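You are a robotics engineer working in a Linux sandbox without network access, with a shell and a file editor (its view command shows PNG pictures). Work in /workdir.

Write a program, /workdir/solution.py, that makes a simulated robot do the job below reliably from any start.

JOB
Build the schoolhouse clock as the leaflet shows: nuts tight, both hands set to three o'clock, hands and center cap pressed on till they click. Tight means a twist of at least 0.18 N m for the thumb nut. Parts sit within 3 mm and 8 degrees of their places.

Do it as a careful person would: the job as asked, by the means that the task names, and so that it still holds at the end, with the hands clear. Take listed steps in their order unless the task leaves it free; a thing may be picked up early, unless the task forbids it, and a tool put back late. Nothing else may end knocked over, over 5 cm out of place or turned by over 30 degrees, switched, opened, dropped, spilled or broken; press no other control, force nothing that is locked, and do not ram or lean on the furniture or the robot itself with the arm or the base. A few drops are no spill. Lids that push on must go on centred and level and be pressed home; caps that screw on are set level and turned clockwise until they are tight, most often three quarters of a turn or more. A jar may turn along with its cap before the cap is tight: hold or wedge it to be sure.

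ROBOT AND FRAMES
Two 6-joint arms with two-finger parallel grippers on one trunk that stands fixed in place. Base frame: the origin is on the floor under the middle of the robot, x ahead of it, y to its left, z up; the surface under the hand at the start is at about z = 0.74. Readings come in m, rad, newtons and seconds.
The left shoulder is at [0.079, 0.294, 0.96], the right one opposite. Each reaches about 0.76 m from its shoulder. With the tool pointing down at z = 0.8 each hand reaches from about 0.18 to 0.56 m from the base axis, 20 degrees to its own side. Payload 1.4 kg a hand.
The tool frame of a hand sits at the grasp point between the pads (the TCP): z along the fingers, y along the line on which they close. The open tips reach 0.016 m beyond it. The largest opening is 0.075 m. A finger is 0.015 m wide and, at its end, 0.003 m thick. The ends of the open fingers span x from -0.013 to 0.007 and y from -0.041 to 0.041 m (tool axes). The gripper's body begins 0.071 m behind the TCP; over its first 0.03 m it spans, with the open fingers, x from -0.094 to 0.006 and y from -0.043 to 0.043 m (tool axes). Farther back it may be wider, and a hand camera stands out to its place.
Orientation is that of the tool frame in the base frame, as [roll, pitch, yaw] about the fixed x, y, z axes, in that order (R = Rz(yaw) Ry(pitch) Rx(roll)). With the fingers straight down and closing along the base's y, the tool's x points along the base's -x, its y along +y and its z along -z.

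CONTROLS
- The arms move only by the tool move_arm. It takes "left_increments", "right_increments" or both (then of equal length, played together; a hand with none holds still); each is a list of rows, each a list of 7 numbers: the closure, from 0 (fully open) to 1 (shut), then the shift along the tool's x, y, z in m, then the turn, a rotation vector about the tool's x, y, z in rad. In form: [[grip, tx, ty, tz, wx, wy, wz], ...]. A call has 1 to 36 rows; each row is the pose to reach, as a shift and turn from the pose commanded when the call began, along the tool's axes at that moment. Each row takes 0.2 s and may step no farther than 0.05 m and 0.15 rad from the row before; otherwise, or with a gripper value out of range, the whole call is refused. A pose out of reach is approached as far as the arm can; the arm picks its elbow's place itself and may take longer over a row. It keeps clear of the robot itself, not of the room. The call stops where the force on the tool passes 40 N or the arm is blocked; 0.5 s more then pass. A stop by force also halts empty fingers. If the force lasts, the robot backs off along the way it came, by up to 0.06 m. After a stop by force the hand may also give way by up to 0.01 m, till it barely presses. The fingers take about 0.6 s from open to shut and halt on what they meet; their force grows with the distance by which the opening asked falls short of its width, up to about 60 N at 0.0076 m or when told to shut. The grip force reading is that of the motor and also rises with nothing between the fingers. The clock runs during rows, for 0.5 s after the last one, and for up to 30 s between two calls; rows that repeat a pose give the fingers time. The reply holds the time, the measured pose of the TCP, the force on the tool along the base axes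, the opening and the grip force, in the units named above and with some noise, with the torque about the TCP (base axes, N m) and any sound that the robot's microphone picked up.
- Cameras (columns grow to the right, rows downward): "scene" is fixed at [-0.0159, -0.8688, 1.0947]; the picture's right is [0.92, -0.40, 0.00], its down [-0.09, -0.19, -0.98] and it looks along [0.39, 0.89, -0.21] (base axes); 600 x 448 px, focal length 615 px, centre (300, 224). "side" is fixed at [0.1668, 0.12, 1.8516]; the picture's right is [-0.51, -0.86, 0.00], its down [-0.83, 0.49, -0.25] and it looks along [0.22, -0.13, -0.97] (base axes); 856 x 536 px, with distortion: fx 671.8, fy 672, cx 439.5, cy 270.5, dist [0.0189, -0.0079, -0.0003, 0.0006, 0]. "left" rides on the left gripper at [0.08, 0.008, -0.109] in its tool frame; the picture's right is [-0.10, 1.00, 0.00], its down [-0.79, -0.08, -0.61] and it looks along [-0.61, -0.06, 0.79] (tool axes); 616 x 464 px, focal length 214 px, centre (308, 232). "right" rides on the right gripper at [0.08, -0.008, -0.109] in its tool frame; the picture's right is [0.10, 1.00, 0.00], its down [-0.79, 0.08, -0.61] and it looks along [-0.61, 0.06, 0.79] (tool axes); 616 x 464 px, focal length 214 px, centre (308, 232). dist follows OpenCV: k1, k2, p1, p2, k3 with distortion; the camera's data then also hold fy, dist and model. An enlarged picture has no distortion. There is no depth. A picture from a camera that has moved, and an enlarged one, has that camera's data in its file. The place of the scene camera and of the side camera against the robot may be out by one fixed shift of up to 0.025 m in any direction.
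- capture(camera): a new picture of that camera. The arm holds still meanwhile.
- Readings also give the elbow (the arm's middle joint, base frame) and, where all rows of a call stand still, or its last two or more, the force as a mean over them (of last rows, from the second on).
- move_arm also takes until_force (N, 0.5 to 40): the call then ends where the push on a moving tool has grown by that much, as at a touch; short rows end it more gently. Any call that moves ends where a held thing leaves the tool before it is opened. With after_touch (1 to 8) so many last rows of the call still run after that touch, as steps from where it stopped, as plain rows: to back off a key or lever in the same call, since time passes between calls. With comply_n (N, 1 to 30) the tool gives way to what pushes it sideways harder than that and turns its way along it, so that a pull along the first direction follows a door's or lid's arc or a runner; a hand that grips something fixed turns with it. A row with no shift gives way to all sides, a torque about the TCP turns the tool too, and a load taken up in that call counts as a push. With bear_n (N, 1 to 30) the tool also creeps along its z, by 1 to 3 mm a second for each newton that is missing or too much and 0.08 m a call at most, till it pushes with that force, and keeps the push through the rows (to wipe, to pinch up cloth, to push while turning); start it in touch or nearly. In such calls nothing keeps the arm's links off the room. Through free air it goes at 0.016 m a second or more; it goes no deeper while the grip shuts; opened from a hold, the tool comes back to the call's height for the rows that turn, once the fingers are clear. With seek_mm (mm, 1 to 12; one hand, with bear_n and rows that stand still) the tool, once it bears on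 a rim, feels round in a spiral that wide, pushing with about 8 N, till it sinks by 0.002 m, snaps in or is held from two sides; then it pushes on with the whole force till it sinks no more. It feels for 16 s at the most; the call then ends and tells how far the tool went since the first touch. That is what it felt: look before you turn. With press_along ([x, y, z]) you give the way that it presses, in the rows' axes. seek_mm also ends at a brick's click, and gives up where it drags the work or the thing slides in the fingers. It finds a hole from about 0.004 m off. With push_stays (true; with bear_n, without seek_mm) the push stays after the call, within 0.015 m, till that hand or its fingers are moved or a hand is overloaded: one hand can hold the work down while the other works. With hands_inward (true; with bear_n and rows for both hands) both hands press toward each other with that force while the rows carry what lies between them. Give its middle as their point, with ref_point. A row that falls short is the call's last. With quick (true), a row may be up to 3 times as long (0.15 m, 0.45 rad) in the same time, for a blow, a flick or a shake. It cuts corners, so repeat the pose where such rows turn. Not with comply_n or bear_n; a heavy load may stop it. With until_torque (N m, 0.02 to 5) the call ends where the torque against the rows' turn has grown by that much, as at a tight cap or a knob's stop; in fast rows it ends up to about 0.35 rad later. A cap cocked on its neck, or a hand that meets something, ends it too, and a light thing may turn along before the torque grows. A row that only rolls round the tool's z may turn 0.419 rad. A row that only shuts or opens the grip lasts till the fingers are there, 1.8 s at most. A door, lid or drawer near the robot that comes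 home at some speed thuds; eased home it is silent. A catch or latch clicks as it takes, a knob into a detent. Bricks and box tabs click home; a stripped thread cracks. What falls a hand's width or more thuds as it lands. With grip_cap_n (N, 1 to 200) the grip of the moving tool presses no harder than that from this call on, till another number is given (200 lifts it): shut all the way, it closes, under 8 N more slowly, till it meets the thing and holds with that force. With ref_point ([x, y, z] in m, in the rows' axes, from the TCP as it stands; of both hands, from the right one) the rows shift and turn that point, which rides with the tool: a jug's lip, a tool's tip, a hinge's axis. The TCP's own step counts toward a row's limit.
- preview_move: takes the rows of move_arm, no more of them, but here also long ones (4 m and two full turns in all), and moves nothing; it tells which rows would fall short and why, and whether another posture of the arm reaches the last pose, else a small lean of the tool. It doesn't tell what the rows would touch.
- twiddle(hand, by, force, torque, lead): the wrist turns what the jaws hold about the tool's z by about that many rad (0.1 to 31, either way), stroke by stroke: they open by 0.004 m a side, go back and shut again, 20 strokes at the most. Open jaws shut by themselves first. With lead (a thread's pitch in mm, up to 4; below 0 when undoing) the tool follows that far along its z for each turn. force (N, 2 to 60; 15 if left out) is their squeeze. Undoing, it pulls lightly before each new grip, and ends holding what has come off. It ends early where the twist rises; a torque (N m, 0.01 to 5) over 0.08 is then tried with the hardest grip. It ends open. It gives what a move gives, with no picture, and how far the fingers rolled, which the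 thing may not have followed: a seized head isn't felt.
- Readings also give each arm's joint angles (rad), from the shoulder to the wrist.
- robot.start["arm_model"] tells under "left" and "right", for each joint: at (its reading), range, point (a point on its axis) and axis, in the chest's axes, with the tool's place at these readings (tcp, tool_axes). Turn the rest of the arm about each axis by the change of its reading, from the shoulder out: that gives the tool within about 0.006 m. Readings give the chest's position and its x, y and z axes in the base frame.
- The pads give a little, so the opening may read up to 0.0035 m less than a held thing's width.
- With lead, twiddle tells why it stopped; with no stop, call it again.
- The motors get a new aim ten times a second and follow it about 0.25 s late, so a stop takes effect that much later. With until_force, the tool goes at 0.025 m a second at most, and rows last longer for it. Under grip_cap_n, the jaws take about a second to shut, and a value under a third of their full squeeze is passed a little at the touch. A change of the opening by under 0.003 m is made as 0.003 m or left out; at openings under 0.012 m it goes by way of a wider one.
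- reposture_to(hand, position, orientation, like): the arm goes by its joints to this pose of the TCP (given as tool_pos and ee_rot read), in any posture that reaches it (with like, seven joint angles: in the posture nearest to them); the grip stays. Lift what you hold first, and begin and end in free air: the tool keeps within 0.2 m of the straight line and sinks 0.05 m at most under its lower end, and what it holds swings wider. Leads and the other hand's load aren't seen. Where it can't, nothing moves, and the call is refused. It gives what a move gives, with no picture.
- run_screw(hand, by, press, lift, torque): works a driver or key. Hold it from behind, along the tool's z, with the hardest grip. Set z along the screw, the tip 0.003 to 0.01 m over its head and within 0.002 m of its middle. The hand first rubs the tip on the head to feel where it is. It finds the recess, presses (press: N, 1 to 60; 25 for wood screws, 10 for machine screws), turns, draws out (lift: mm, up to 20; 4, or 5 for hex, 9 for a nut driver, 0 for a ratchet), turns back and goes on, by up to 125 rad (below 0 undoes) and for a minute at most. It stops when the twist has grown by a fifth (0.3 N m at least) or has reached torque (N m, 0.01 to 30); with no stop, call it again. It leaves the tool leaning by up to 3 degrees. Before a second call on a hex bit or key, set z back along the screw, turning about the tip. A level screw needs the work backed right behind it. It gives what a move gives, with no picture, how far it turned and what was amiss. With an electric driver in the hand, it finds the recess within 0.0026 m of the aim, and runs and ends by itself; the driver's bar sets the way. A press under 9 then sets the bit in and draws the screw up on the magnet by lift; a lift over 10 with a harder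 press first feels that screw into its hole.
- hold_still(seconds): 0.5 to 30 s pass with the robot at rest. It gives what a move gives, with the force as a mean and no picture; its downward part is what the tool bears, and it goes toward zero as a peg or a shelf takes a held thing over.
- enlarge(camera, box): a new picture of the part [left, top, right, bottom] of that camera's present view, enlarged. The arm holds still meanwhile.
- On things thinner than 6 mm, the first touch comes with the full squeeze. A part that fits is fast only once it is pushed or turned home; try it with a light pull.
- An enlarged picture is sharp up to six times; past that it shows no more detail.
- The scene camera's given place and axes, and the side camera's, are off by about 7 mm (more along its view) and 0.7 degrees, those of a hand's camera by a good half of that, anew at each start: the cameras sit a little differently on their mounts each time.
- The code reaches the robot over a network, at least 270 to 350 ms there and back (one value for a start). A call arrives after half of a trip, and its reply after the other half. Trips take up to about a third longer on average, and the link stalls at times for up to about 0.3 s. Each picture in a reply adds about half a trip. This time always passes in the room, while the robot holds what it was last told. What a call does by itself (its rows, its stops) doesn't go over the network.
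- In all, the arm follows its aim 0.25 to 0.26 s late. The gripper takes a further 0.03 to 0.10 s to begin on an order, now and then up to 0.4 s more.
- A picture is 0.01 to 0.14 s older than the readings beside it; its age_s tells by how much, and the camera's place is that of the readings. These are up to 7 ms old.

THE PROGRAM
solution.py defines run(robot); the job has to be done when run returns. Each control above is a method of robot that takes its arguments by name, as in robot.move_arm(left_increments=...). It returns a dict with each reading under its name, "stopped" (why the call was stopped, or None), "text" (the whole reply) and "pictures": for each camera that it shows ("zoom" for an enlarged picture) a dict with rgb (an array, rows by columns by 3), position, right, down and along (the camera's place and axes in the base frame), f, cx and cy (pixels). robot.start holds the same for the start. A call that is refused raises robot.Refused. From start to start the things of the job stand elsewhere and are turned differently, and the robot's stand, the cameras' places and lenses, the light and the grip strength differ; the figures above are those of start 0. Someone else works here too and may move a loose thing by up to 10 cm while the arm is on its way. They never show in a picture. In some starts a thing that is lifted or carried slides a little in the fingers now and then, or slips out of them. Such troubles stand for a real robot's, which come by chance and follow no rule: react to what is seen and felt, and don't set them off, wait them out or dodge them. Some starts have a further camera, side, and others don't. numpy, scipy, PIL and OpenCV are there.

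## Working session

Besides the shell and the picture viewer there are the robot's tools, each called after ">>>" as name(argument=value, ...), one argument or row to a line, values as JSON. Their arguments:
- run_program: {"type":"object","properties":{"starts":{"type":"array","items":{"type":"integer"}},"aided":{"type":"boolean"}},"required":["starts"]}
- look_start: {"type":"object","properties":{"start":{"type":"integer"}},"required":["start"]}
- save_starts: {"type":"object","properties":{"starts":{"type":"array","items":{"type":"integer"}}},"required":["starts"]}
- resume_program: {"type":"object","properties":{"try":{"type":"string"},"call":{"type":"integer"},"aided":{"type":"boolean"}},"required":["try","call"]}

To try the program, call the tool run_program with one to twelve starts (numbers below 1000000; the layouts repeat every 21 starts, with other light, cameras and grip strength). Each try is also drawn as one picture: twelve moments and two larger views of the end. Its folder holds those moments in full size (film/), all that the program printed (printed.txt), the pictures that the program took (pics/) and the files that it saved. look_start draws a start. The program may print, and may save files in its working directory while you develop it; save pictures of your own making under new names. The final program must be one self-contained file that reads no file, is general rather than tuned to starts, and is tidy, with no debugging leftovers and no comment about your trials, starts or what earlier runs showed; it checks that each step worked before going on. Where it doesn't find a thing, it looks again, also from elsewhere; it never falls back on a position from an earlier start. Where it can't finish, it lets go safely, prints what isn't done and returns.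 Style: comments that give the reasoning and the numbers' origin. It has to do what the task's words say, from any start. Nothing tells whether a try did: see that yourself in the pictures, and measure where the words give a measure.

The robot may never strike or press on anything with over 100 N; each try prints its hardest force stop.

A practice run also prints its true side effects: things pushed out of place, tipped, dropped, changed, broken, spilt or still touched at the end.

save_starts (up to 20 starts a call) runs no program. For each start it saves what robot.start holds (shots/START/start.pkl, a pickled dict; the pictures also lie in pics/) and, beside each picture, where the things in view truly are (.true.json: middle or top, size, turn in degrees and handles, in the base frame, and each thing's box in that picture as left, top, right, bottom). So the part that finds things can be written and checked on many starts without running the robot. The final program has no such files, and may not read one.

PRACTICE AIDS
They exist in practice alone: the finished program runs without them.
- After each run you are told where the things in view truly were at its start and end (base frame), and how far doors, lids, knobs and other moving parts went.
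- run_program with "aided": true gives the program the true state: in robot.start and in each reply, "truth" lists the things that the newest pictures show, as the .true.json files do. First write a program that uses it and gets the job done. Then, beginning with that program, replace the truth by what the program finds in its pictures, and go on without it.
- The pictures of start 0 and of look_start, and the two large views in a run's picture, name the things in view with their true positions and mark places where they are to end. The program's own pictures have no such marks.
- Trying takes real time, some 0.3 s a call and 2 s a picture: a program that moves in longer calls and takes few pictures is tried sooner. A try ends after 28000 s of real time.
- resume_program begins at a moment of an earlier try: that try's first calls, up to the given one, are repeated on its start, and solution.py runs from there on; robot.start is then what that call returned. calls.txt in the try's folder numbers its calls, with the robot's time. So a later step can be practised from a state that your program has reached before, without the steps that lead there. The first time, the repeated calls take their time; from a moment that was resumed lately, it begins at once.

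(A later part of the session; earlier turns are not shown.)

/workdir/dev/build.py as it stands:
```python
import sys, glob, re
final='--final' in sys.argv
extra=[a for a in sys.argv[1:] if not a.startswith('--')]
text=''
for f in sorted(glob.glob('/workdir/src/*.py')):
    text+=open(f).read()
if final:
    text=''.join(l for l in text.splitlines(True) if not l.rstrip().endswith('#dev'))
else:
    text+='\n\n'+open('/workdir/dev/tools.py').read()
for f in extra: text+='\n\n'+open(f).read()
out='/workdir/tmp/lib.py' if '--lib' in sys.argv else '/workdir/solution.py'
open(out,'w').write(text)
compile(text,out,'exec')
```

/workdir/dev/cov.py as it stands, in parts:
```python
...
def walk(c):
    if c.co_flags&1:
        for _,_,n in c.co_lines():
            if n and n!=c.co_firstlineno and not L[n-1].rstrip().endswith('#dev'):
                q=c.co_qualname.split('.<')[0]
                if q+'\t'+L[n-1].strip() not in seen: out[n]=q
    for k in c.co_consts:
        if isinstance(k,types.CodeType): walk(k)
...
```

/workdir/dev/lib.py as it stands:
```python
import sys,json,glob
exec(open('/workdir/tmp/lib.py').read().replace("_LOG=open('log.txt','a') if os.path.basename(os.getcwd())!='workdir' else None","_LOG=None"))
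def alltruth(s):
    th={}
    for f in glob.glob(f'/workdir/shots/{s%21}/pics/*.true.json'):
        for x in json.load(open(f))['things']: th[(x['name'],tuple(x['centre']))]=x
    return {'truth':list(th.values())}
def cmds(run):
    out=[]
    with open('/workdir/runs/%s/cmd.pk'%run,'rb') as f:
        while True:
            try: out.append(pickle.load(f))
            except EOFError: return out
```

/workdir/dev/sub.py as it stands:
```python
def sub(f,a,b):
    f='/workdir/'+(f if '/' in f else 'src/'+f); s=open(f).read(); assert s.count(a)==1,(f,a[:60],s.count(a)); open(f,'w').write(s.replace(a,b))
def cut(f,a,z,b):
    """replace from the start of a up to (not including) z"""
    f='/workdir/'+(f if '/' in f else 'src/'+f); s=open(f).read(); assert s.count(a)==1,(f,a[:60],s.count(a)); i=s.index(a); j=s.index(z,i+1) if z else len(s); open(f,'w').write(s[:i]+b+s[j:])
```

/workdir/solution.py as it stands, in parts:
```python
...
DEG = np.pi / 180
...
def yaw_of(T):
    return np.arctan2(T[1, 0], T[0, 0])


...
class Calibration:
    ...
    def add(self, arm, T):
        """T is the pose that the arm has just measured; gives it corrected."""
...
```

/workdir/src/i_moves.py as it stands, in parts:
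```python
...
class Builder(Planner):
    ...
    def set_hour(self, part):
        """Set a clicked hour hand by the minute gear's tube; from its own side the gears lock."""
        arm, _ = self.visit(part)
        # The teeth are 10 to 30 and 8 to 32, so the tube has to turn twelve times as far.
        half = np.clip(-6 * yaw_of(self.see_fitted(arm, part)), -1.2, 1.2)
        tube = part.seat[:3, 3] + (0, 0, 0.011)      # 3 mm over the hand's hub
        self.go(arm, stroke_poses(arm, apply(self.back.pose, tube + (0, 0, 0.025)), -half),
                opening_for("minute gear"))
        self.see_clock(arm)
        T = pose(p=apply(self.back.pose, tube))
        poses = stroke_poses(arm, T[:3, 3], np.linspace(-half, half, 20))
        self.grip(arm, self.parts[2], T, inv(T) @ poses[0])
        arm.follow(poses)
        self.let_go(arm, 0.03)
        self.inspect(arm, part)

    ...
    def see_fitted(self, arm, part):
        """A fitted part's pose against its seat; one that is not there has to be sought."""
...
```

```bash
cd /workdir && PYTHONPATH=dev python3 - <<'E'
from sub import *
sub('src/i_moves.py','''        # The teeth are 10 to 30 and 8 to 32, so the tube has to turn twelve times as far.
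        half = np.clip(-6 * yaw_of(self.see_fitted(arm, part)), -1.2, 1.2)
''','''        # The teeth are 10 to 30 and 8 to 32, so the tube has to turn twelve times as far. The
        # hand may run on through 4 degrees of backlash; the turn ends short by half of that.
        error = yaw_of(self.see_fitted(arm, part))
        half = np.clip(-6 * (error - np.sign(error) * 2 * DEG), -1.2, 1.2)
''')
E
python3 dev/build.py --final && wc -l solution.py && awk 'length>100' solution.py | wc -l && grep -n -E "#dev|log\(|open\(|pickle|checkpoint|truth|print\(" solution.py; python3 -c "import ast;ast.parse(open('solution.py').read())" && cp solution.py dev/sol_050.py; grep -n -i -E "\brun [0-9]|start [0-9]|trial|earlier run|practice" solution.py; sed -n 1,60p solution.py
```

```text
2410 solution.py
0
292:    red, green, blue = np.log(cv2.GaussianBlur(np.float32(rgb), (0, 0), 1.3) + 4).transpose(2, 0, 1)
2407:        print("Given up:", trouble)
2410:    print("Not done: " + ", ".join(undone) if undone else "The clock is built.")
"""Build the schoolhouse clock in the leaflet's order.

On the back go the minute gear, the double gear, the hour gear, the dial, three
thumb nuts, the hour hand (to three), the minute hand (to twelve) and the cap.

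The motors' readings and the fixed cameras are out by millimetres and degrees,
while the bores have less than a millimetre of play.  So only the hands' cameras
are used: each arm first calibrates itself on the clock's back, and a part and
its place are then measured by the same camera, by fitting their outlines.  What
error is left is felt out by light taps.  Each step is checked by sight, by its
click or by its twist, and is begun afresh after a mishap.

Lengths are in m and angles in rad unless a comment says otherwise.
"""
import re
from contextlib import suppress
from itertools import product

import cv2
import numpy as np
from scipy import ndimage
from scipy.optimize import least_squares
from scipy.spatial.distance import cdist
from scipy.spatial.transform import Rotation

inv = np.linalg.inv
norm = np.linalg.norm
MM = 1e-3
DEG = np.pi / 180


class Trouble(Exception):
    """A step did not work out; the caller may look again and retry."""


MISHAPS = (Trouble, ValueError, cv2.error)     # a useless picture can raise the last two


# ---------------------------------------------------------------- geometry

def rot(vector):
    return Rotation.from_rotvec(vector).as_matrix()


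def rotvec(R):
    return Rotation.from_matrix(R).as_rotvec()


def about(axis, angle):
    """Rotation about a frame axis (0, 1, 2); angle may be an array."""
    angle = np.asarray(angle, float)
    i, j = (axis + 1) % 3, (axis + 2) % 3
    R = np.zeros(angle.shape + (3, 3))
    R[..., axis, axis] = 1
    R[..., i, i] = R[..., j, j] = np.cos(angle)
    R[..., j, i] = np.sin(angle)
    R[..., i, j] = -np.sin(angle)
    return R
```

```bash
cd /workdir && cat dev/dryall.sh; python3 - <<'E'
import ast, builtins, sys
src=open('solution.py').read()
t=ast.parse(src)
# crude undefined-name check
defined=set(dir(builtins))
for n in ast.walk(t):
    if isinstance(n,(ast.FunctionDef,ast.ClassDef)): defined.add(n.name)
    if isinstance(n,ast.Name) and isinstance(n.ctx,(ast.Store,)): defined.add(n.id)
    if isinstance(n,ast.arg): defined.add(n.arg)
    if isinstance(n,(ast.Import,ast.ImportFrom)):
        for a in n.names: defined.add((a.asname or a.name).split('.')[0])
    if isinstance(n,ast.ExceptHandler) and n.name: defined.add(n.name)
print('undefined',{n.id for n in ast.walk(t) if isinstance(n,ast.Name) and isinstance(n.ctx,ast.Load)}-defined)
import re
for n in ast.walk(t):
    if isinstance(n,(ast.FunctionDef,ast.ClassDef)) and len(re.findall(r'\b'+n.name+r'\b',src))<2: print('unused',n.name)
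for n in t.body:
    if isinstance(n,ast.Assign):
        for x in ast.walk(n.targets[0]):
            if isinstance(x,ast.Name) and len(re.findall(r'\b'+x.id+r'\b',src))<2: print('unused const',x.id)
    if isinstance(n,(ast.Import,ast.ImportFrom)):
        for a in n.names:
            nm=(a.asname or a.name)
            if len(re.findall(r'\b'+nm+r'\b',src))<2: print('unused import',nm)
for f in ast.walk(t):
    if isinstance(f,ast.FunctionDef):
        st={x.id for x in ast.walk(f) if isinstance(x,ast.Name) and isinstance(x.ctx,ast.Store)}
        ld={x.id for x in ast.walk(f) if isinstance(x,ast.Name) and isinstance(x.ctx,ast.Load)}
        u=st-ld-{'_'}
        if u: print('unused local',f.name,u)
E
```

```text
#!/bin/bash
cd /workdir; python3 dev/build.py --lib; ls ${@:-runs/037*/cp-1.pkl runs/036*/cp-1.pkl} | OMP_NUM_THREADS=1 xargs -P 2 -n 3 python3 dev/dry.py
undefined set()
```

>>> run_program(
  starts=[120,121,122,123,124,125,126,127,128,129,130,131],
)

```text
start 120: the program ran to its end; ended at 1379 s after 777 calls; force stops 0; side effects: none; picture: runs/050_start120/film.png
truly, at the start (base frame, m): clock back middle [0.478, 0.026, 0.77], turned -7.0 degrees; minute gear middle [0.509, -0.113, 0.763], turned -145.0 degrees; double gear middle [0.628, 0.06, 0.747], turned 83.0 degrees; hour gear middle [0.597, -0.127, 0.755], turned -23.0 degrees; clock dial middle [0.427, 0.242, 0.746], turned 96.0 degrees; thumb nut middle [0.421, -0.134, 0.745], turned 26.0 degrees; thumb nut middle [0.664, -0.181, 0.745], turned 94.0 degrees; thumb nut middle [0.341, 0.02, 0.745], turned 116.0 degrees; short hour hand middle [0.501, -0.193, 0.744], turned 48.0 degrees; long minute hand middle [0.334, -0.057, 0.744], turned 156.0 degrees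; center cap middle [0.44, -0.236, 0.745], turned 84.0 degrees; red bead middle [0.415, -0.448, 0.748], turned -90.0 degrees; yellow bead middle [0.415, -0.382, 0.748], turned -90.0 degrees; top bar middle [0.4, -0.6, 0.748], turned -90.0 degrees; blue bead middle [0.415, -0.316, 0.748], turned -90.0 degrees; green bead middle [0.481, -0.448, 0.748], turned -90.0 degrees
truly, at the end (base frame, m): clock back middle [0.396, -0.068, 0.77], turned -11.0 degrees; minute gear middle [0.392, -0.089, 0.771], turned 130.0 degrees; double gear middle [0.423, -0.095, 0.755], turned 98.0 degrees; hour gear middle [0.392, -0.089, 0.77], turned -26.0 degrees; clock dial middle [0.396, -0.069, 0.77], turned -11.0 degrees; thumb nut middle [0.437, -0.155, 0.773], turned 3.0 degrees; thumb nut middle [0.325, -0.134, 0.773], turned 80.0 degrees; thumb nut middle [0.407, -0.006, 0.773], turned -4.0 degrees; short hour hand middle [0.404, -0.092, 0.781], turned -11.0 degrees; long minute hand middle [0.396, -0.066, 0.79], turned -11.0 degrees; center cap middle [0.392, -0.089, 0.8], turned 144.0 degrees; blue bead middle [0.415, -0.316, 0.748], turned -90.0 degrees; yellow bead middle [0.415, -0.382, 0.748], turned -90.0 degrees; red bead middle [0.415, -0.448, 0.748], turned -90.0 degrees; yellow bead middle [0.481, -0.316, 0.748], turned -90.0 degrees; blue bead middle [0.481, -0.382, 0.748], turned -90.0 degrees
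The clock is built.

start 121: the program ran to its end; ended at 1430 s after 787 calls; force stops 0; side effects: none; picture: runs/050_start121/film.png
truly, at the start (base frame, m): clock back middle [0.555, 0.075, 0.77], turned -91.0 degrees; minute gear middle [0.477, -0.073, 0.763], turned 78.0 degrees; double gear middle [0.406, -0.122, 0.747], turned -123.0 degrees; hour gear middle [0.608, -0.157, 0.755], turned 116.0 degrees; clock dial middle [0.553, 0.271, 0.746], turned 177.0 degrees; thumb nut middle [0.368, -0.189, 0.745], turned 171.0 degrees; thumb nut middle [0.632, -0.051, 0.745], turned 150.0 degrees; thumb nut middle [0.34, 0.007, 0.745], turned 113.0 degrees; short hour hand middle [0.36, 0.187, 0.744], turned -177.0 degrees; long minute hand middle [0.415, 0.066, 0.744], turned -146.0 degrees; center cap middle [0.555, -0.059, 0.745], turned -80.0 degrees; red bead middle [0.415, -0.398, 0.748], turned -90.0 degrees; top bar middle [0.4, -0.55, 0.748], turned -90.0 degrees; yellow bead middle [0.415, -0.332, 0.748], turned -90.0 degrees; green bead middle [0.481, -0.398, 0.748], turned -90.0 degrees; middle beam middle [0.465, -0.55, 0.746], turned -90.0 degrees
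truly, at the end (base frame, m): clock back middle [0.405, 0.04, 0.77], turned -171.0 degrees; minute gear middle [0.402, 0.061, 0.771], turned 53.0 degrees; double gear middle [0.37, 0.055, 0.755], turned -137.0 degrees; hour gear middle [0.402, 0.061, 0.77], turned 115.0 degrees; clock dial middle [0.405, 0.042, 0.77], turned -171.0 degrees; thumb nut middle [0.416, -0.022, 0.773], turned -162.0 degrees; thumb nut middle [0.336, 0.107, 0.773], turned -158.0 degrees; thumb nut middle [0.449, 0.126, 0.773], turned 64.0 degrees; short hour hand middle [0.389, 0.059, 0.781], turned -171.0 degrees; long minute hand middle [0.405, 0.037, 0.79], turned -171.0 degrees; center cap middle [0.402, 0.06, 0.8], turned -35.0 degrees; yellow bead middle [0.415, -0.332, 0.748], turned -90.0 degrees; blue bead middle [0.415, -0.266, 0.748], turned -90.0 degrees; red bead middle [0.415, -0.398, 0.748], turned -90.0 degrees; blue bead middle [0.481, -0.332, 0.748], turned -90.0 degrees; yellow bead middle [0.481, -0.266, 0.748], turned -90.0 degrees
The clock is built.

start 122: the program ran to its end; ended at 1535 s after 831 calls; force stops 0; side effects: none; picture: runs/050_start122/film.png
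truly, at the start (base frame, m): clock back middle [0.563, 0.087, 0.77], turned -90.0 degrees; minute gear middle [0.447, -0.119, 0.763], turned -179.0 degrees; double gear middle [0.507, -0.073, 0.747], turned -64.0 degrees; hour gear middle [0.696, -0.078, 0.755], turned -3.0 degrees; clock dial middle [0.569, 0.288, 0.746], turned 6.0 degrees; thumb nut middle [0.394, -0.025, 0.745], turned 66.0 degrees; thumb nut middle [0.678, -0.159, 0.745], turned -139.0 degrees; thumb nut middle [0.732, 0.001, 0.745], turned -130.0 degrees; short hour hand middle [0.407, 0.114, 0.744], turned 1.0 degrees; long minute hand middle [0.421, 0.371, 0.744], turned -121.0 degrees; center cap middle [0.484, -0.159, 0.745], turned 143.0 degrees; top bar middle [0.45, -0.5, 0.748], turned -90.0 degrees; red bead middle [0.465, -0.348, 0.748], turned -90.0 degrees; middle beam middle [0.515, -0.5, 0.746], turned -90.0 degrees; yellow bead middle [0.465, -0.282, 0.748], turned -90.0 degrees; green bead middle [0.531, -0.348, 0.748], turned -90.0 degrees
truly, at the end (base frame, m): clock back middle [0.43, 0.075, 0.77], turned -167.0 degrees; minute gear middle [0.426, 0.096, 0.771], turned 139.0 degrees; double gear middle [0.394, 0.088, 0.755], turned 20.0 degrees; hour gear middle [0.425, 0.096, 0.77], turned -20.0 degrees; clock dial middle [0.43, 0.076, 0.77], turned -167.0 degrees; thumb nut middle [0.445, 0.014, 0.773], turned -178.0 degrees; thumb nut middle [0.357, 0.138, 0.773], turned -31.0 degrees; thumb nut middle [0.468, 0.165, 0.773], turned -53.0 degrees; short hour hand middle [0.413, 0.093, 0.781], turned -166.0 degrees; long minute hand middle [0.431, 0.073, 0.79], turned -167.0 degrees; center cap middle [0.426, 0.096, 0.8], turned 174.0 degrees; yellow bead middle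 [0.465, -0.282, 0.748], turned -90.0 degrees; red bead middle [0.465, -0.348, 0.748], turned -90.0 degrees; blue bead middle [0.465, -0.216, 0.748], turned -90.0 degrees; top bar middle [0.45, -0.5, 0.748], turned -90.0 degrees; blue bead middle [0.531, -0.282, 0.748], turned -90.0 degrees
The clock is built.

start 123: the program ran to its end; ended at 1413 s after 785 calls; force stops 0; side effects: none; picture: runs/050_start123/film.png
truly, at the start (base frame, m): clock back middle [0.531, 0.02, 0.77], turned -90.0 degrees; minute gear middle [0.713, -0.245, 0.763], turned 126.0 degrees; double gear middle [0.582, -0.19, 0.747], turned -169.0 degrees; hour gear middle [0.494, -0.152, 0.755], turned 152.0 degrees; clock dial middle [0.545, 0.232, 0.746], turned 100.0 degrees; thumb nut middle [0.496, -0.267, 0.745], turned -114.0 degrees; thumb nut middle [0.375, -0.258, 0.745], turned -12.0 degrees; thumb nut middle [0.408, 0.046, 0.745], turned 99.0 degrees; short hour hand middle [0.658, 0.021, 0.744], turned 91.0 degrees; long minute hand middle [0.354, -0.014, 0.744], turned -19.0 degrees; center cap middle [0.396, 0.114, 0.745], turned -164.0 degrees; blue bead middle [0.415, -0.316, 0.748], turned -90.0 degrees; yellow bead middle [0.481, -0.316, 0.748], turned -90.0 degrees; yellow bead middle [0.415, -0.382, 0.748], turned -90.0 degrees; blue bead middle [0.481, -0.382, 0.748], turned -90.0 degrees; red bead middle [0.547, -0.316, 0.748], turned -90.0 degrees
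truly, at the end (base frame, m): clock back middle [0.393, -0.015, 0.77], turned 24.0 degrees; minute gear middle [0.402, -0.034, 0.771], turned -154.0 degrees; double gear middle [0.432, -0.021, 0.755], turned 133.0 degrees; hour gear middle [0.402, -0.034, 0.77], turned 175.0 degrees; clock dial middle [0.394, -0.017, 0.77], turned 24.0 degrees; thumb nut middle [0.374, -0.11, 0.773], turned -131.0 degrees; thumb nut middle [0.478, -0.063, 0.773], turned 42.0 degrees; thumb nut middle [0.367, 0.042, 0.773], turned 92.0 degrees; short hour hand middle [0.413, -0.029, 0.781], turned 23.0 degrees; long minute hand middle [0.393, -0.013, 0.79], turned 23.0 degrees; center cap middle [0.402, -0.034, 0.8], turned 128.0 degrees; blue bead middle [0.415, -0.316, 0.748], turned -90.0 degrees; yellow bead middle [0.415, -0.382, 0.748], turned -90.0 degrees; red bead middle [0.415, -0.448, 0.748], turned -90.0 degrees; yellow bead middle [0.481, -0.316, 0.748], turned -90.0 degrees; blue bead middle [0.481, -0.382, 0.748], turned -90.0 degrees
The clock is built.

start 124: the program ran to its end; ended at 1391 s after 778 calls; force stops 0; side effects: none; picture: runs/050_start124/film.png
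truly, at the start (base frame, m): clock back middle [0.547, 0.126, 0.77], turned -104.0 degrees; minute gear middle [0.536, -0.067, 0.763], turned 169.0 degrees; double gear middle [0.662, -0.089, 0.747], turned -86.0 degrees; hour gear middle [0.713, -0.219, 0.755], turned 47.0 degrees; clock dial middle [0.586, 0.341, 0.746], turned -79.0 degrees; thumb nut middle [0.353, 0.161, 0.745], turned 21.0 degrees; thumb nut middle [0.373, 0.011, 0.745], turned -123.0 degrees; thumb nut middle [0.416, -0.082, 0.745], turned -164.0 degrees; short hour hand middle [0.47, -0.045, 0.744], turned -72.0 degrees; long minute hand middle [0.414, 0.28, 0.744], turned 102.0 degrees; center cap middle [0.359, 0.096, 0.745], turned -92.0 degrees; top bar middle [0.4, -0.5, 0.748], turned -90.0 degrees; red bead middle [0.415, -0.348, 0.748], turned -90.0 degrees; yellow bead middle [0.415, -0.282, 0.748], turned -90.0 degrees; middle beam middle [0.465, -0.5, 0.746], turned -90.0 degrees; green bead middle [0.481, -0.348, 0.748], turned -90.0 degrees
truly, at the end (base frame, m): clock back middle [0.382, -0.069, 0.77], turned 148.0 degrees; minute gear middle [0.393, -0.051, 0.771], turned 84.0 degrees; double gear middle [0.366, -0.034, 0.755], turned -167.0 degrees; hour gear middle [0.393, -0.051, 0.77], turned -10.0 degrees; clock dial middle [0.383, -0.068, 0.77], turned 148.0 degrees; thumb nut middle [0.472, -0.033, 0.773], turned -134.0 degrees; thumb nut middle [0.349, -0.123, 0.773], turned 89.0 degrees; thumb nut middle [0.375, 0.027, 0.773], turned 107.0 degrees; short hour hand middle [0.382, -0.044, 0.781], turned 148.0 degrees; long minute hand middle [0.381, -0.071, 0.79], turned 148.0 degrees; center cap middle [0.393, -0.051, 0.8], turned 176.0 degrees; yellow bead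 middle [0.415, -0.282, 0.748], turned -90.0 degrees; red bead middle [0.415, -0.348, 0.748], turned -90.0 degrees; blue bead middle [0.415, -0.216, 0.748], turned -90.0 degrees; blue bead middle [0.481, -0.282, 0.748], turned -90.0 degrees; green bead middle [0.481, -0.348, 0.748], turned -90.0 degrees
The clock is built.

start 125: the program ran to its end; ended at 1323 s after 752 calls; force stops 0; side effects: none; picture: runs/050_start125/film.png
truly, at the start (base frame, m): clock back middle [0.442, 0.126, 0.77], turned -98.0 degrees; minute gear middle [0.272, 0.136, 0.763], turned 65.0 degrees; double gear middle [0.622, -0.259, 0.747], turned -163.0 degrees; hour gear middle [0.305, -0.022, 0.755], turned -166.0 degrees; clock dial middle [0.502, 0.333, 0.746], turned -96.0 degrees; thumb nut middle [0.489, -0.034, 0.745], turned 86.0 degrees; thumb nut middle [0.28, -0.111, 0.745], turned -160.0 degrees; thumb nut middle [0.285, 0.186, 0.745], turned -51.0 degrees; short hour hand middle [0.425, -0.125, 0.744], turned 92.0 degrees; long minute hand middle [0.314, 0.348, 0.744], turned 137.0 degrees; center cap middle [0.557, -0.003, 0.745], turned -158.0 degrees; blue bead middle [0.365, -0.216, 0.748], turned -90.0 degrees; yellow bead middle [0.431, -0.216, 0.748], turned -90.0 degrees; yellow bead middle [0.365, -0.282, 0.748], turned -90.0 degrees; blue bead middle [0.431, -0.282, 0.748], turned -90.0 degrees; red bead middle [0.497, -0.216, 0.748], turned -90.0 degrees
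truly, at the end (base frame, m): clock back middle [0.423, 0.106, 0.77], turned -59.0 degrees; minute gear middle [0.405, 0.095, 0.771], turned 106.0 degrees; double gear middle [0.422, 0.068, 0.755], turned -52.0 degrees; hour gear middle [0.405, 0.095, 0.77], turned -160.0 degrees; clock dial middle [0.422, 0.106, 0.77], turned -59.0 degrees; thumb nut middle [0.386, 0.017, 0.773], turned -176.0 degrees; thumb nut middle [0.477, 0.139, 0.773], turned 128.0 degrees; thumb nut middle [0.327, 0.114, 0.773], turned -27.0 degrees; short hour hand middle [0.412, 0.084, 0.781], turned -59.0 degrees; long minute hand middle [0.425, 0.107, 0.79], turned -59.0 degrees; center cap middle [0.405, 0.095, 0.8], turned -56.0 degrees; yellow bead middle [0.365, -0.282, 0.748], turned -90.0 degrees; red bead middle [0.365, -0.348, 0.748], turned -90.0 degrees; blue bead middle [0.365, -0.216, 0.748], turned -90.0 degrees; blue bead middle [0.431, -0.282, 0.748], turned -90.0 degrees; green bead middle [0.431, -0.348, 0.748], turned -90.0 degrees
The clock is built.

start 126: the program ran to its end; ended at 2139 s after 1182 calls; force stops 0; side effects: none; picture: runs/050_start126/film.png
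truly, at the start (base frame, m): clock back middle [0.471, 0.122, 0.77], turned -89.0 degrees; minute gear middle [0.479, -0.022, 0.763], turned 158.0 degrees; double gear middle [0.303, 0.034, 0.747], turned 21.0 degrees; hour gear middle [0.619, 0.174, 0.755], turned -10.0 degrees; clock dial middle [0.543, 0.323, 0.746], turned 75.0 degrees; thumb nut middle [0.309, -0.167, 0.745], turned 38.0 degrees; thumb nut middle [0.389, 0.0, 0.745], turned -154.0 degrees; thumb nut middle [0.555, 0.002, 0.745], turned -5.0 degrees; short hour hand middle [0.539, -0.092, 0.744], turned -137.0 degrees; long minute hand middle [0.316, 0.137, 0.744], turned 111.0 degrees; center cap middle [0.363, -0.1, 0.745], turned 81.0 degrees; blue bead middle [0.365, -0.216, 0.748], turned -90.0 degrees; yellow bead middle [0.431, -0.216, 0.748], turned -90.0 degrees; yellow bead middle [0.365, -0.282, 0.748], turned -90.0 degrees; blue bead middle [0.431, -0.282, 0.748], turned -90.0 degrees; red bead middle [0.497, -0.216, 0.748], turned -90.0 degrees
truly, at the end (base frame, m): clock back middle [0.352, 0.049, 0.77], turned 28.0 degrees; minute gear middle [0.362, 0.031, 0.771], turned 85.0 degrees; double gear middle [0.39, 0.046, 0.755], turned 33.0 degrees; hour gear middle [0.362, 0.031, 0.77], turned 60.0 degrees; clock dial middle [0.353, 0.048, 0.77], turned 29.0 degrees; thumb nut middle [0.439, 0.008, 0.773], turned 123.0 degrees; thumb nut middle [0.322, 0.105, 0.773], turned -111.0 degrees; thumb nut middle [0.339, -0.046, 0.773], turned -27.0 degrees; short hour hand middle [0.373, 0.038, 0.781], turned 29.0 degrees; long minute hand middle [0.351, 0.052, 0.79], turned 29.0 degrees; center cap middle [0.365, -0.124, 0.746], turned 103.0 degrees; yellow bead middle [0.365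, -0.282, 0.748], turned -90.0 degrees; red bead middle [0.365, -0.348, 0.748], turned -90.0 degrees; blue bead middle [0.365, -0.216, 0.748], turned -90.0 degrees; blue bead middle [0.431, -0.282, 0.748], turned -90.0 degrees; green bead middle [0.431, -0.348, 0.748], turned -90.0 degrees
Given up: the cap does not find its place
Not done: cap

start 127: the program ran to its end; ended at 1483 s after 815 calls; force stops 0; side effects: none; picture: runs/050_start127/film.png
truly, at the start (base frame, m): clock back middle [0.587, 0.066, 0.77], turned -93.0 degrees; minute gear middle [0.354, 0.152, 0.763], turned -99.0 degrees; double gear middle [0.645, 0.292, 0.747], turned 170.0 degrees; hour gear middle [0.587, -0.139, 0.755], turned 84.0 degrees; clock dial middle [0.512, 0.335, 0.746], turned 0.0 degrees; thumb nut middle [0.38, -0.15, 0.745], turned -90.0 degrees; thumb nut middle [0.508, -0.097, 0.745], turned 68.0 degrees; thumb nut middle [0.435, 0.158, 0.745], turned -145.0 degrees; short hour hand middle [0.369, 0.075, 0.744], turned -65.0 degrees; long minute hand middle [0.377, 0.249, 0.744], turned 132.0 degrees; center cap middle [0.423, 0.054, 0.745], turned -152.0 degrees; blue bead middle [0.415, -0.216, 0.748], turned -90.0 degrees; yellow bead middle [0.481, -0.216, 0.748], turned -90.0 degrees; yellow bead middle [0.415, -0.282, 0.748], turned -90.0 degrees; blue bead middle [0.481, -0.282, 0.748], turned -90.0 degrees; red bead middle [0.547, -0.216, 0.748], turned -90.0 degrees
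truly, at the end (base frame, m): clock back middle [0.387, -0.079, 0.77], turned 146.0 degrees; minute gear middle [0.398, -0.062, 0.771], turned 16.0 degrees; double gear middle [0.372, -0.044, 0.755], turned -51.0 degrees; hour gear middle [0.399, -0.062, 0.77], turned 15.0 degrees; clock dial middle [0.387, -0.079, 0.77], turned 146.0 degrees; thumb nut middle [0.383, 0.017, 0.773], turned -75.0 degrees; thumb nut middle [0.352, -0.132, 0.773], turned -137.0 degrees; thumb nut middle [0.478, -0.046, 0.773], turned 67.0 degrees; short hour hand middle [0.388, -0.055, 0.781], turned 146.0 degrees; long minute hand middle [0.385, -0.081, 0.79], turned 146.0 degrees; center cap middle [0.399, -0.062, 0.8], turned -151.0 degrees; yellow bead middle [0.415, -0.282, 0.748], turned -90.0 degrees; red bead middle [0.415, -0.348, 0.748], turned -90.0 degrees; blue bead middle [0.415, -0.216, 0.748], turned -90.0 degrees; blue bead middle [0.481, -0.282, 0.748], turned -90.0 degrees; green bead middle [0.481, -0.348, 0.748], turned -90.0 degrees
The clock is built.

start 128: the program ran to its end; ended at 1420 s after 786 calls; force stops 0; side effects: none; picture: runs/050_start128/film.png
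truly, at the start (base frame, m): clock back middle [0.515, 0.157, 0.77], turned -82.0 degrees; minute gear middle [0.384, 0.104, 0.763], turned 44.0 degrees; double gear middle [0.667, 0.094, 0.747], turned 84.0 degrees; hour gear middle [0.577, 0.009, 0.755], turned 66.0 degrees; clock dial middle [0.556, 0.395, 0.746], turned -38.0 degrees; thumb nut middle [0.436, -0.053, 0.745], turned -121.0 degrees; thumb nut middle [0.651, -0.168, 0.745], turned -154.0 degrees; thumb nut middle [0.429, 0.014, 0.745], turned -144.0 degrees; short hour hand middle [0.334, 0.089, 0.744], turned -95.0 degrees; long minute hand middle [0.384, 0.3, 0.744], turned 119.0 degrees; center cap middle [0.588, -0.085, 0.745], turned 102.0 degrees; top bar middle [0.4, -0.45, 0.748], turned -90.0 degrees; middle beam middle [0.465, -0.45, 0.746], turned -90.0 degrees; red bead middle [0.415, -0.298, 0.748], turned -90.0 degrees; green bead middle [0.481, -0.298, 0.748], turned -90.0 degrees; yellow bead middle [0.415, -0.232, 0.748], turned -90.0 degrees
truly, at the end (base frame, m): clock back middle [0.423, 0.098, 0.77], turned -55.0 degrees; minute gear middle [0.406, 0.086, 0.771], turned 80.0 degrees; double gear middle [0.425, 0.06, 0.755], turned -148.0 degrees; hour gear middle [0.406, 0.087, 0.77], turned -167.0 degrees; clock dial middle [0.422, 0.098, 0.77], turned -55.0 degrees; thumb nut middle [0.475, 0.134, 0.773], turned 143.0 degrees; thumb nut middle [0.392, 0.007, 0.773], turned -96.0 degrees; thumb nut middle [0.327, 0.1, 0.773], turned -100.0 degrees; short hour hand middle [0.413, 0.076, 0.781], turned -54.0 degrees; long minute hand middle [0.425, 0.1, 0.79], turned -54.0 degrees; center cap middle [0.406, 0.086, 0.8], turned -174.0 degrees; red bead middle [0.415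, -0.298, 0.748], turned -90.0 degrees; yellow bead middle [0.415, -0.232, 0.748], turned -90.0 degrees; top bar middle [0.4, -0.45, 0.748], turned -90.0 degrees; blue bead middle [0.415, -0.166, 0.748], turned -90.0 degrees; green bead middle [0.481, -0.298, 0.748], turned -90.0 degrees
The clock is built.

start 129: the program ran to its end; ended at 1383 s after 751 calls; force stops 0; side effects: none; picture: runs/050_start129/film.png
truly, at the start (base frame, m): clock back middle [0.445, 0.134, 0.77], turned 0.0 degrees; minute gear middle [0.61, 0.045, 0.763], turned -128.0 degrees; double gear middle [0.557, -0.024, 0.747], turned 71.0 degrees; hour gear middle [0.537, -0.128, 0.755], turned -82.0 degrees; clock dial middle [0.591, 0.338, 0.746], turned -98.0 degrees; thumb nut middle [0.579, 0.106, 0.745], turned -43.0 degrees; thumb nut middle [0.453, -0.031, 0.745], turned -159.0 degrees; thumb nut middle [0.432, -0.105, 0.745], turned 121.0 degrees; short hour hand middle [0.665, -0.118, 0.744], turned -131.0 degrees; long minute hand middle [0.376, 0.344, 0.744], turned -29.0 degrees; center cap middle [0.582, 0.21, 0.745], turned 62.0 degrees; top bar middle [0.4, -0.5, 0.748], turned -90.0 degrees; red bead middle [0.415, -0.348, 0.748], turned -90.0 degrees; yellow bead middle [0.415, -0.282, 0.748], turned -90.0 degrees; middle beam middle [0.465, -0.5, 0.746], turned -90.0 degrees; green bead middle [0.481, -0.348, 0.748], turned -90.0 degrees
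truly, at the end (base frame, m): clock back middle [0.387, 0.112, 0.77], turned 29.0 degrees; minute gear middle [0.397, 0.094, 0.771], turned -48.0 degrees; double gear middle [0.426, 0.109, 0.755], turned -103.0 degrees; hour gear middle [0.397, 0.094, 0.77], turned 72.0 degrees; clock dial middle [0.388, 0.111, 0.77], turned 29.0 degrees; thumb nut middle [0.375, 0.016, 0.773], turned -84.0 degrees; thumb nut middle [0.357, 0.167, 0.773], turned -167.0 degrees; thumb nut middle [0.475, 0.071, 0.773], turned -150.0 degrees; short hour hand middle [0.409, 0.1, 0.781], turned 29.0 degrees; long minute hand middle [0.386, 0.114, 0.79], turned 29.0 degrees; center cap middle [0.397, 0.093, 0.8], turned 123.0 degrees; yellow bead middle [0.415, -0.282, 0.748], turned -90.0 degrees; red bead middle [0.415, -0.348, 0.748], turned -90.0 degrees; blue bead middle [0.415, -0.216, 0.748], turned -90.0 degrees; blue bead middle [0.481, -0.282, 0.748], turned -90.0 degrees; green bead middle [0.481, -0.348, 0.748], turned -90.0 degrees
The clock is built.

start 130: the program ran to its end; ended at 1467 s after 778 calls; force stops 0; side effects: none; picture: runs/050_start130/film.png
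truly, at the start (base frame, m): clock back middle [0.424, 0.138, 0.77], turned 92.0 degrees; minute gear middle [0.523, 0.009, 0.763], turned -160.0 degrees; double gear middle [0.522, -0.063, 0.747], turned 160.0 degrees; hour gear middle [0.632, 0.161, 0.755], turned -81.0 degrees; clock dial middle [0.558, 0.333, 0.746], turned -88.0 degrees; thumb nut middle [0.378, -0.099, 0.745], turned 9.0 degrees; thumb nut middle [0.331, -0.001, 0.745], turned 10.0 degrees; thumb nut middle [0.386, 0.008, 0.745], turned 97.0 degrees; short hour hand middle [0.331, -0.184, 0.744], turned 157.0 degrees; long minute hand middle [0.388, 0.383, 0.744], turned -37.0 degrees; center cap middle [0.598, 0.076, 0.745], turned -136.0 degrees; top bar middle [0.4, -0.5, 0.748], turned -90.0 degrees; red bead middle [0.415, -0.348, 0.748], turned -90.0 degrees; middle beam middle [0.465, -0.5, 0.746], turned -90.0 degrees; yellow bead middle [0.415, -0.282, 0.748], turned -90.0 degrees; green bead middle [0.481, -0.348, 0.748], turned -90.0 degrees
truly, at the end (base frame, m): clock back middle [0.392, 0.085, 0.77], turned 36.0 degrees; minute gear middle [0.404, 0.069, 0.771], turned 150.0 degrees; double gear middle [0.43, 0.087, 0.755], turned 178.0 degrees; hour gear middle [0.403, 0.068, 0.77], turned -180.0 degrees; clock dial middle [0.392, 0.085, 0.77], turned 36.0 degrees; thumb nut middle [0.392, -0.011, 0.773], turned -5.0 degrees; thumb nut middle [0.354, 0.136, 0.773], turned 24.0 degrees; thumb nut middle [0.484, 0.056, 0.773], turned 26.0 degrees; short hour hand middle [0.414, 0.076, 0.781], turned 36.0 degrees; long minute hand middle [0.39, 0.088, 0.79], turned 36.0 degrees; center cap middle [0.404, 0.068, 0.8], turned -174.0 degrees; yellow bead middle [0.415,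 -0.282, 0.748], turned -90.0 degrees; red bead middle [0.415, -0.348, 0.748], turned -90.0 degrees; blue bead middle [0.415, -0.216, 0.748], turned -90.0 degrees; top bar middle [0.4, -0.5, 0.748], turned -90.0 degrees; blue bead middle [0.481, -0.282, 0.748], turned -90.0 degrees
The clock is built.

start 131: the program ran to its end; ended at 1548 s after 840 calls; force stops 0; side effects: none; picture: runs/050_start131/film.png
truly, at the start (base frame, m): clock back middle [0.496, -0.114, 0.77], turned -135.0 degrees; minute gear middle [0.345, -0.042, 0.763], turned 151.0 degrees; double gear middle [0.435, -0.241, 0.747], turned 24.0 degrees; hour gear middle [0.418, 0.053, 0.755], turned 48.0 degrees; clock dial middle [0.658, 0.007, 0.746], turned 137.0 degrees; thumb nut middle [0.453, -0.372, 0.745], turned 106.0 degrees; thumb nut middle [0.407, -0.023, 0.745], turned 130.0 degrees; thumb nut middle [0.536, -0.253, 0.745], turned -157.0 degrees; short hour hand middle [0.283, -0.091, 0.744], turned 15.0 degrees; long minute hand middle [0.493, 0.113, 0.744], turned -122.0 degrees; center cap middle [0.37, -0.32, 0.745], turned 28.0 degrees; yellow bead middle [0.223, -0.316, 0.748], turned -135.0 degrees; red bead middle [0.269, -0.363, 0.748], turned -135.0 degrees; blue bead middle [0.176, -0.269, 0.748], turned -135.0 degrees; blue bead middle [0.176, -0.363, 0.748], turned -135.0 degrees; red bead middle [0.223, -0.409, 0.748], turned -135.0 degrees
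truly, at the end (base frame, m): clock back middle [0.364, -0.077, 0.77], turned 40.0 degrees; minute gear middle [0.378, -0.093, 0.771], turned 17.0 degrees; double gear middle [0.402, -0.072, 0.755], turned -96.0 degrees; hour gear middle [0.378, -0.093, 0.77], turned -15.0 degrees; clock dial middle [0.365, -0.077, 0.77], turned 40.0 degrees; thumb nut middle [0.371, -0.173, 0.773], turned 7.0 degrees; thumb nut middle [0.323, -0.029, 0.773], turned -48.0 degrees; thumb nut middle [0.458, -0.099, 0.773], turned 94.0 degrees; short hour hand middle [0.388, -0.085, 0.781], turned 40.0 degrees; long minute hand middle [0.363, -0.074, 0.79], turned 39.0 degrees; center cap middle [0.378, -0.093, 0.8], turned 143.0 degrees; yellow bead middle [0.223, -0.316, 0.748], turned -135.0 degrees; blue bead middle [0.176, -0.269, 0.748], turned -135.0 degrees; red bead middle [0.269, -0.363, 0.748], turned -135.0 degrees; blue bead middle [0.176, -0.363, 0.748], turned -135.0 degrees; red bead middle [0.223, -0.409, 0.748], turned -135.0 degrees
The clock is built.
```

```bash
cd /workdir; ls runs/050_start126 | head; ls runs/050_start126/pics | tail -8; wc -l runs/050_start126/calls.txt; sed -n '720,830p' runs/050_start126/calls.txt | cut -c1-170
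```

```text
calls.txt
film
film.png
pics
printed.txt
solution.py
992_zoom.json
992_zoom.png
993_zoom.json
993_zoom.png
998_zoom.json
998_zoom.png
999_zoom.json
999_zoom.png
1182 runs/050_start126/calls.txt
720 1354.8 s enlarge
721 1356.5 s move_arm
722 1356.8 s enlarge
723 1358.8 s move_arm
724 1360.0 s move_arm
725 1361.5 s move_arm
726 1361.8 s enlarge
727 1368.5 s move_arm
728 1368.8 s capture
729 1370.2 s move_arm
730 1370.6 s enlarge
731 1373.4 s move_arm
732 1374.4 s move_arm
733 1375.7 s move_arm
734 1377.1 s move_arm
735 1377.5 s enlarge
736 1385.3 s move_arm
737 1385.7 s capture
738 1386.2 s enlarge
739 1387.8 s move_arm
740 1388.1 s enlarge
741 1390.2 s move_arm
742 1391.4 s move_arm
743 1392.8 s move_arm
744 1393.2 s enlarge
745 1399.2 s move_arm
746 1399.6 s enlarge
747 1400.2 s enlarge
748 1401.6 s move_arm
749 1403.2 s move_arm
750 1404.9 s move_arm
751 1405.2 s enlarge
752 1405.7 s enlarge
753 1408.4 s move_arm
754 1409.6 s move_arm
755 1410.8 s move_arm
756 1412.1 s move_arm
757 1413.3 s move_arm
758 1414.6 s move_arm
759 1415.8 s move_arm
760 1417.1 s move_arm
761 1418.7 s move_arm
762 1419.1 s enlarge
763 1419.6 s enlarge
764 1424.1 s move_arm
765 1427.7 s move_arm
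766 1428.0 s capture
767 1428.6 s enlarge
768 1430.2 s move_arm
769 1430.5 s enlarge
770 1432.6 s move_arm
771 1433.8 s move_arm
772 1435.0 s move_arm
773 1436.5 s move_arm
774 1436.8 s enlarge
775 1438.9 s move_arm
776 1440.0 s move_arm
777 1441.2 s move_arm
778 1442.2 s reposture_to
779 1443.3 s move_arm
780 1444.3 s reposture_to
781 1447.7 s move_arm
782 1448.1 s capture
783 1448.6 s capture
784 1451.2 s move_arm
785 1451.6 s capture
786 1452.1 s enlarge
787 1454.8 s move_arm
788 1458.3 s move_arm
789 1458.6 s capture
790 1459.2 s enlarge
791 1460.8 s move_arm
792 1461.2 s enlarge
793 1463.2 s move_arm
794 1464.4 s move_arm
795 1465.9 s move_arm
796 1466.2 s enlarge
797 1472.4 s move_arm
798 1472.7 s enlarge
799 1473.3 s enlarge
800 1474.7 s move_arm
801 1476.3 s move_arm
802 1476.7 s enlarge
803 1477.2 s enlarge
804 1479.9 s move_arm
805 1482.5 s move_arm
806 1484.9 s move_arm
807 1487.4 s move_arm
808 1487.7 s enlarge
809 1488.3 s enlarge
810 1490.9 s move_arm
811 1493.5 s move_arm
812 1495.9 s move_arm
813 1498.4 s move_arm
814 1498.8 s enlarge
815 1499.3 s enlarge
816 1502.0 s move_arm
817 1504.4 s move_arm
818 1506.8 s move_arm
819 1509.3 s move_arm
820 1509.6 s enlarge
821 1510.2 s enlarge
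822 1512.8 s move_arm
823 1515.3 s move_arm
824 1517.7 s move_arm
825 1520.2 s move_arm
826 1520.5 s enlarge
827 1521.0 s enlarge
828 1523.8 s move_arm
829 1526.2 s move_arm
830 1528.7 s move_arm
```

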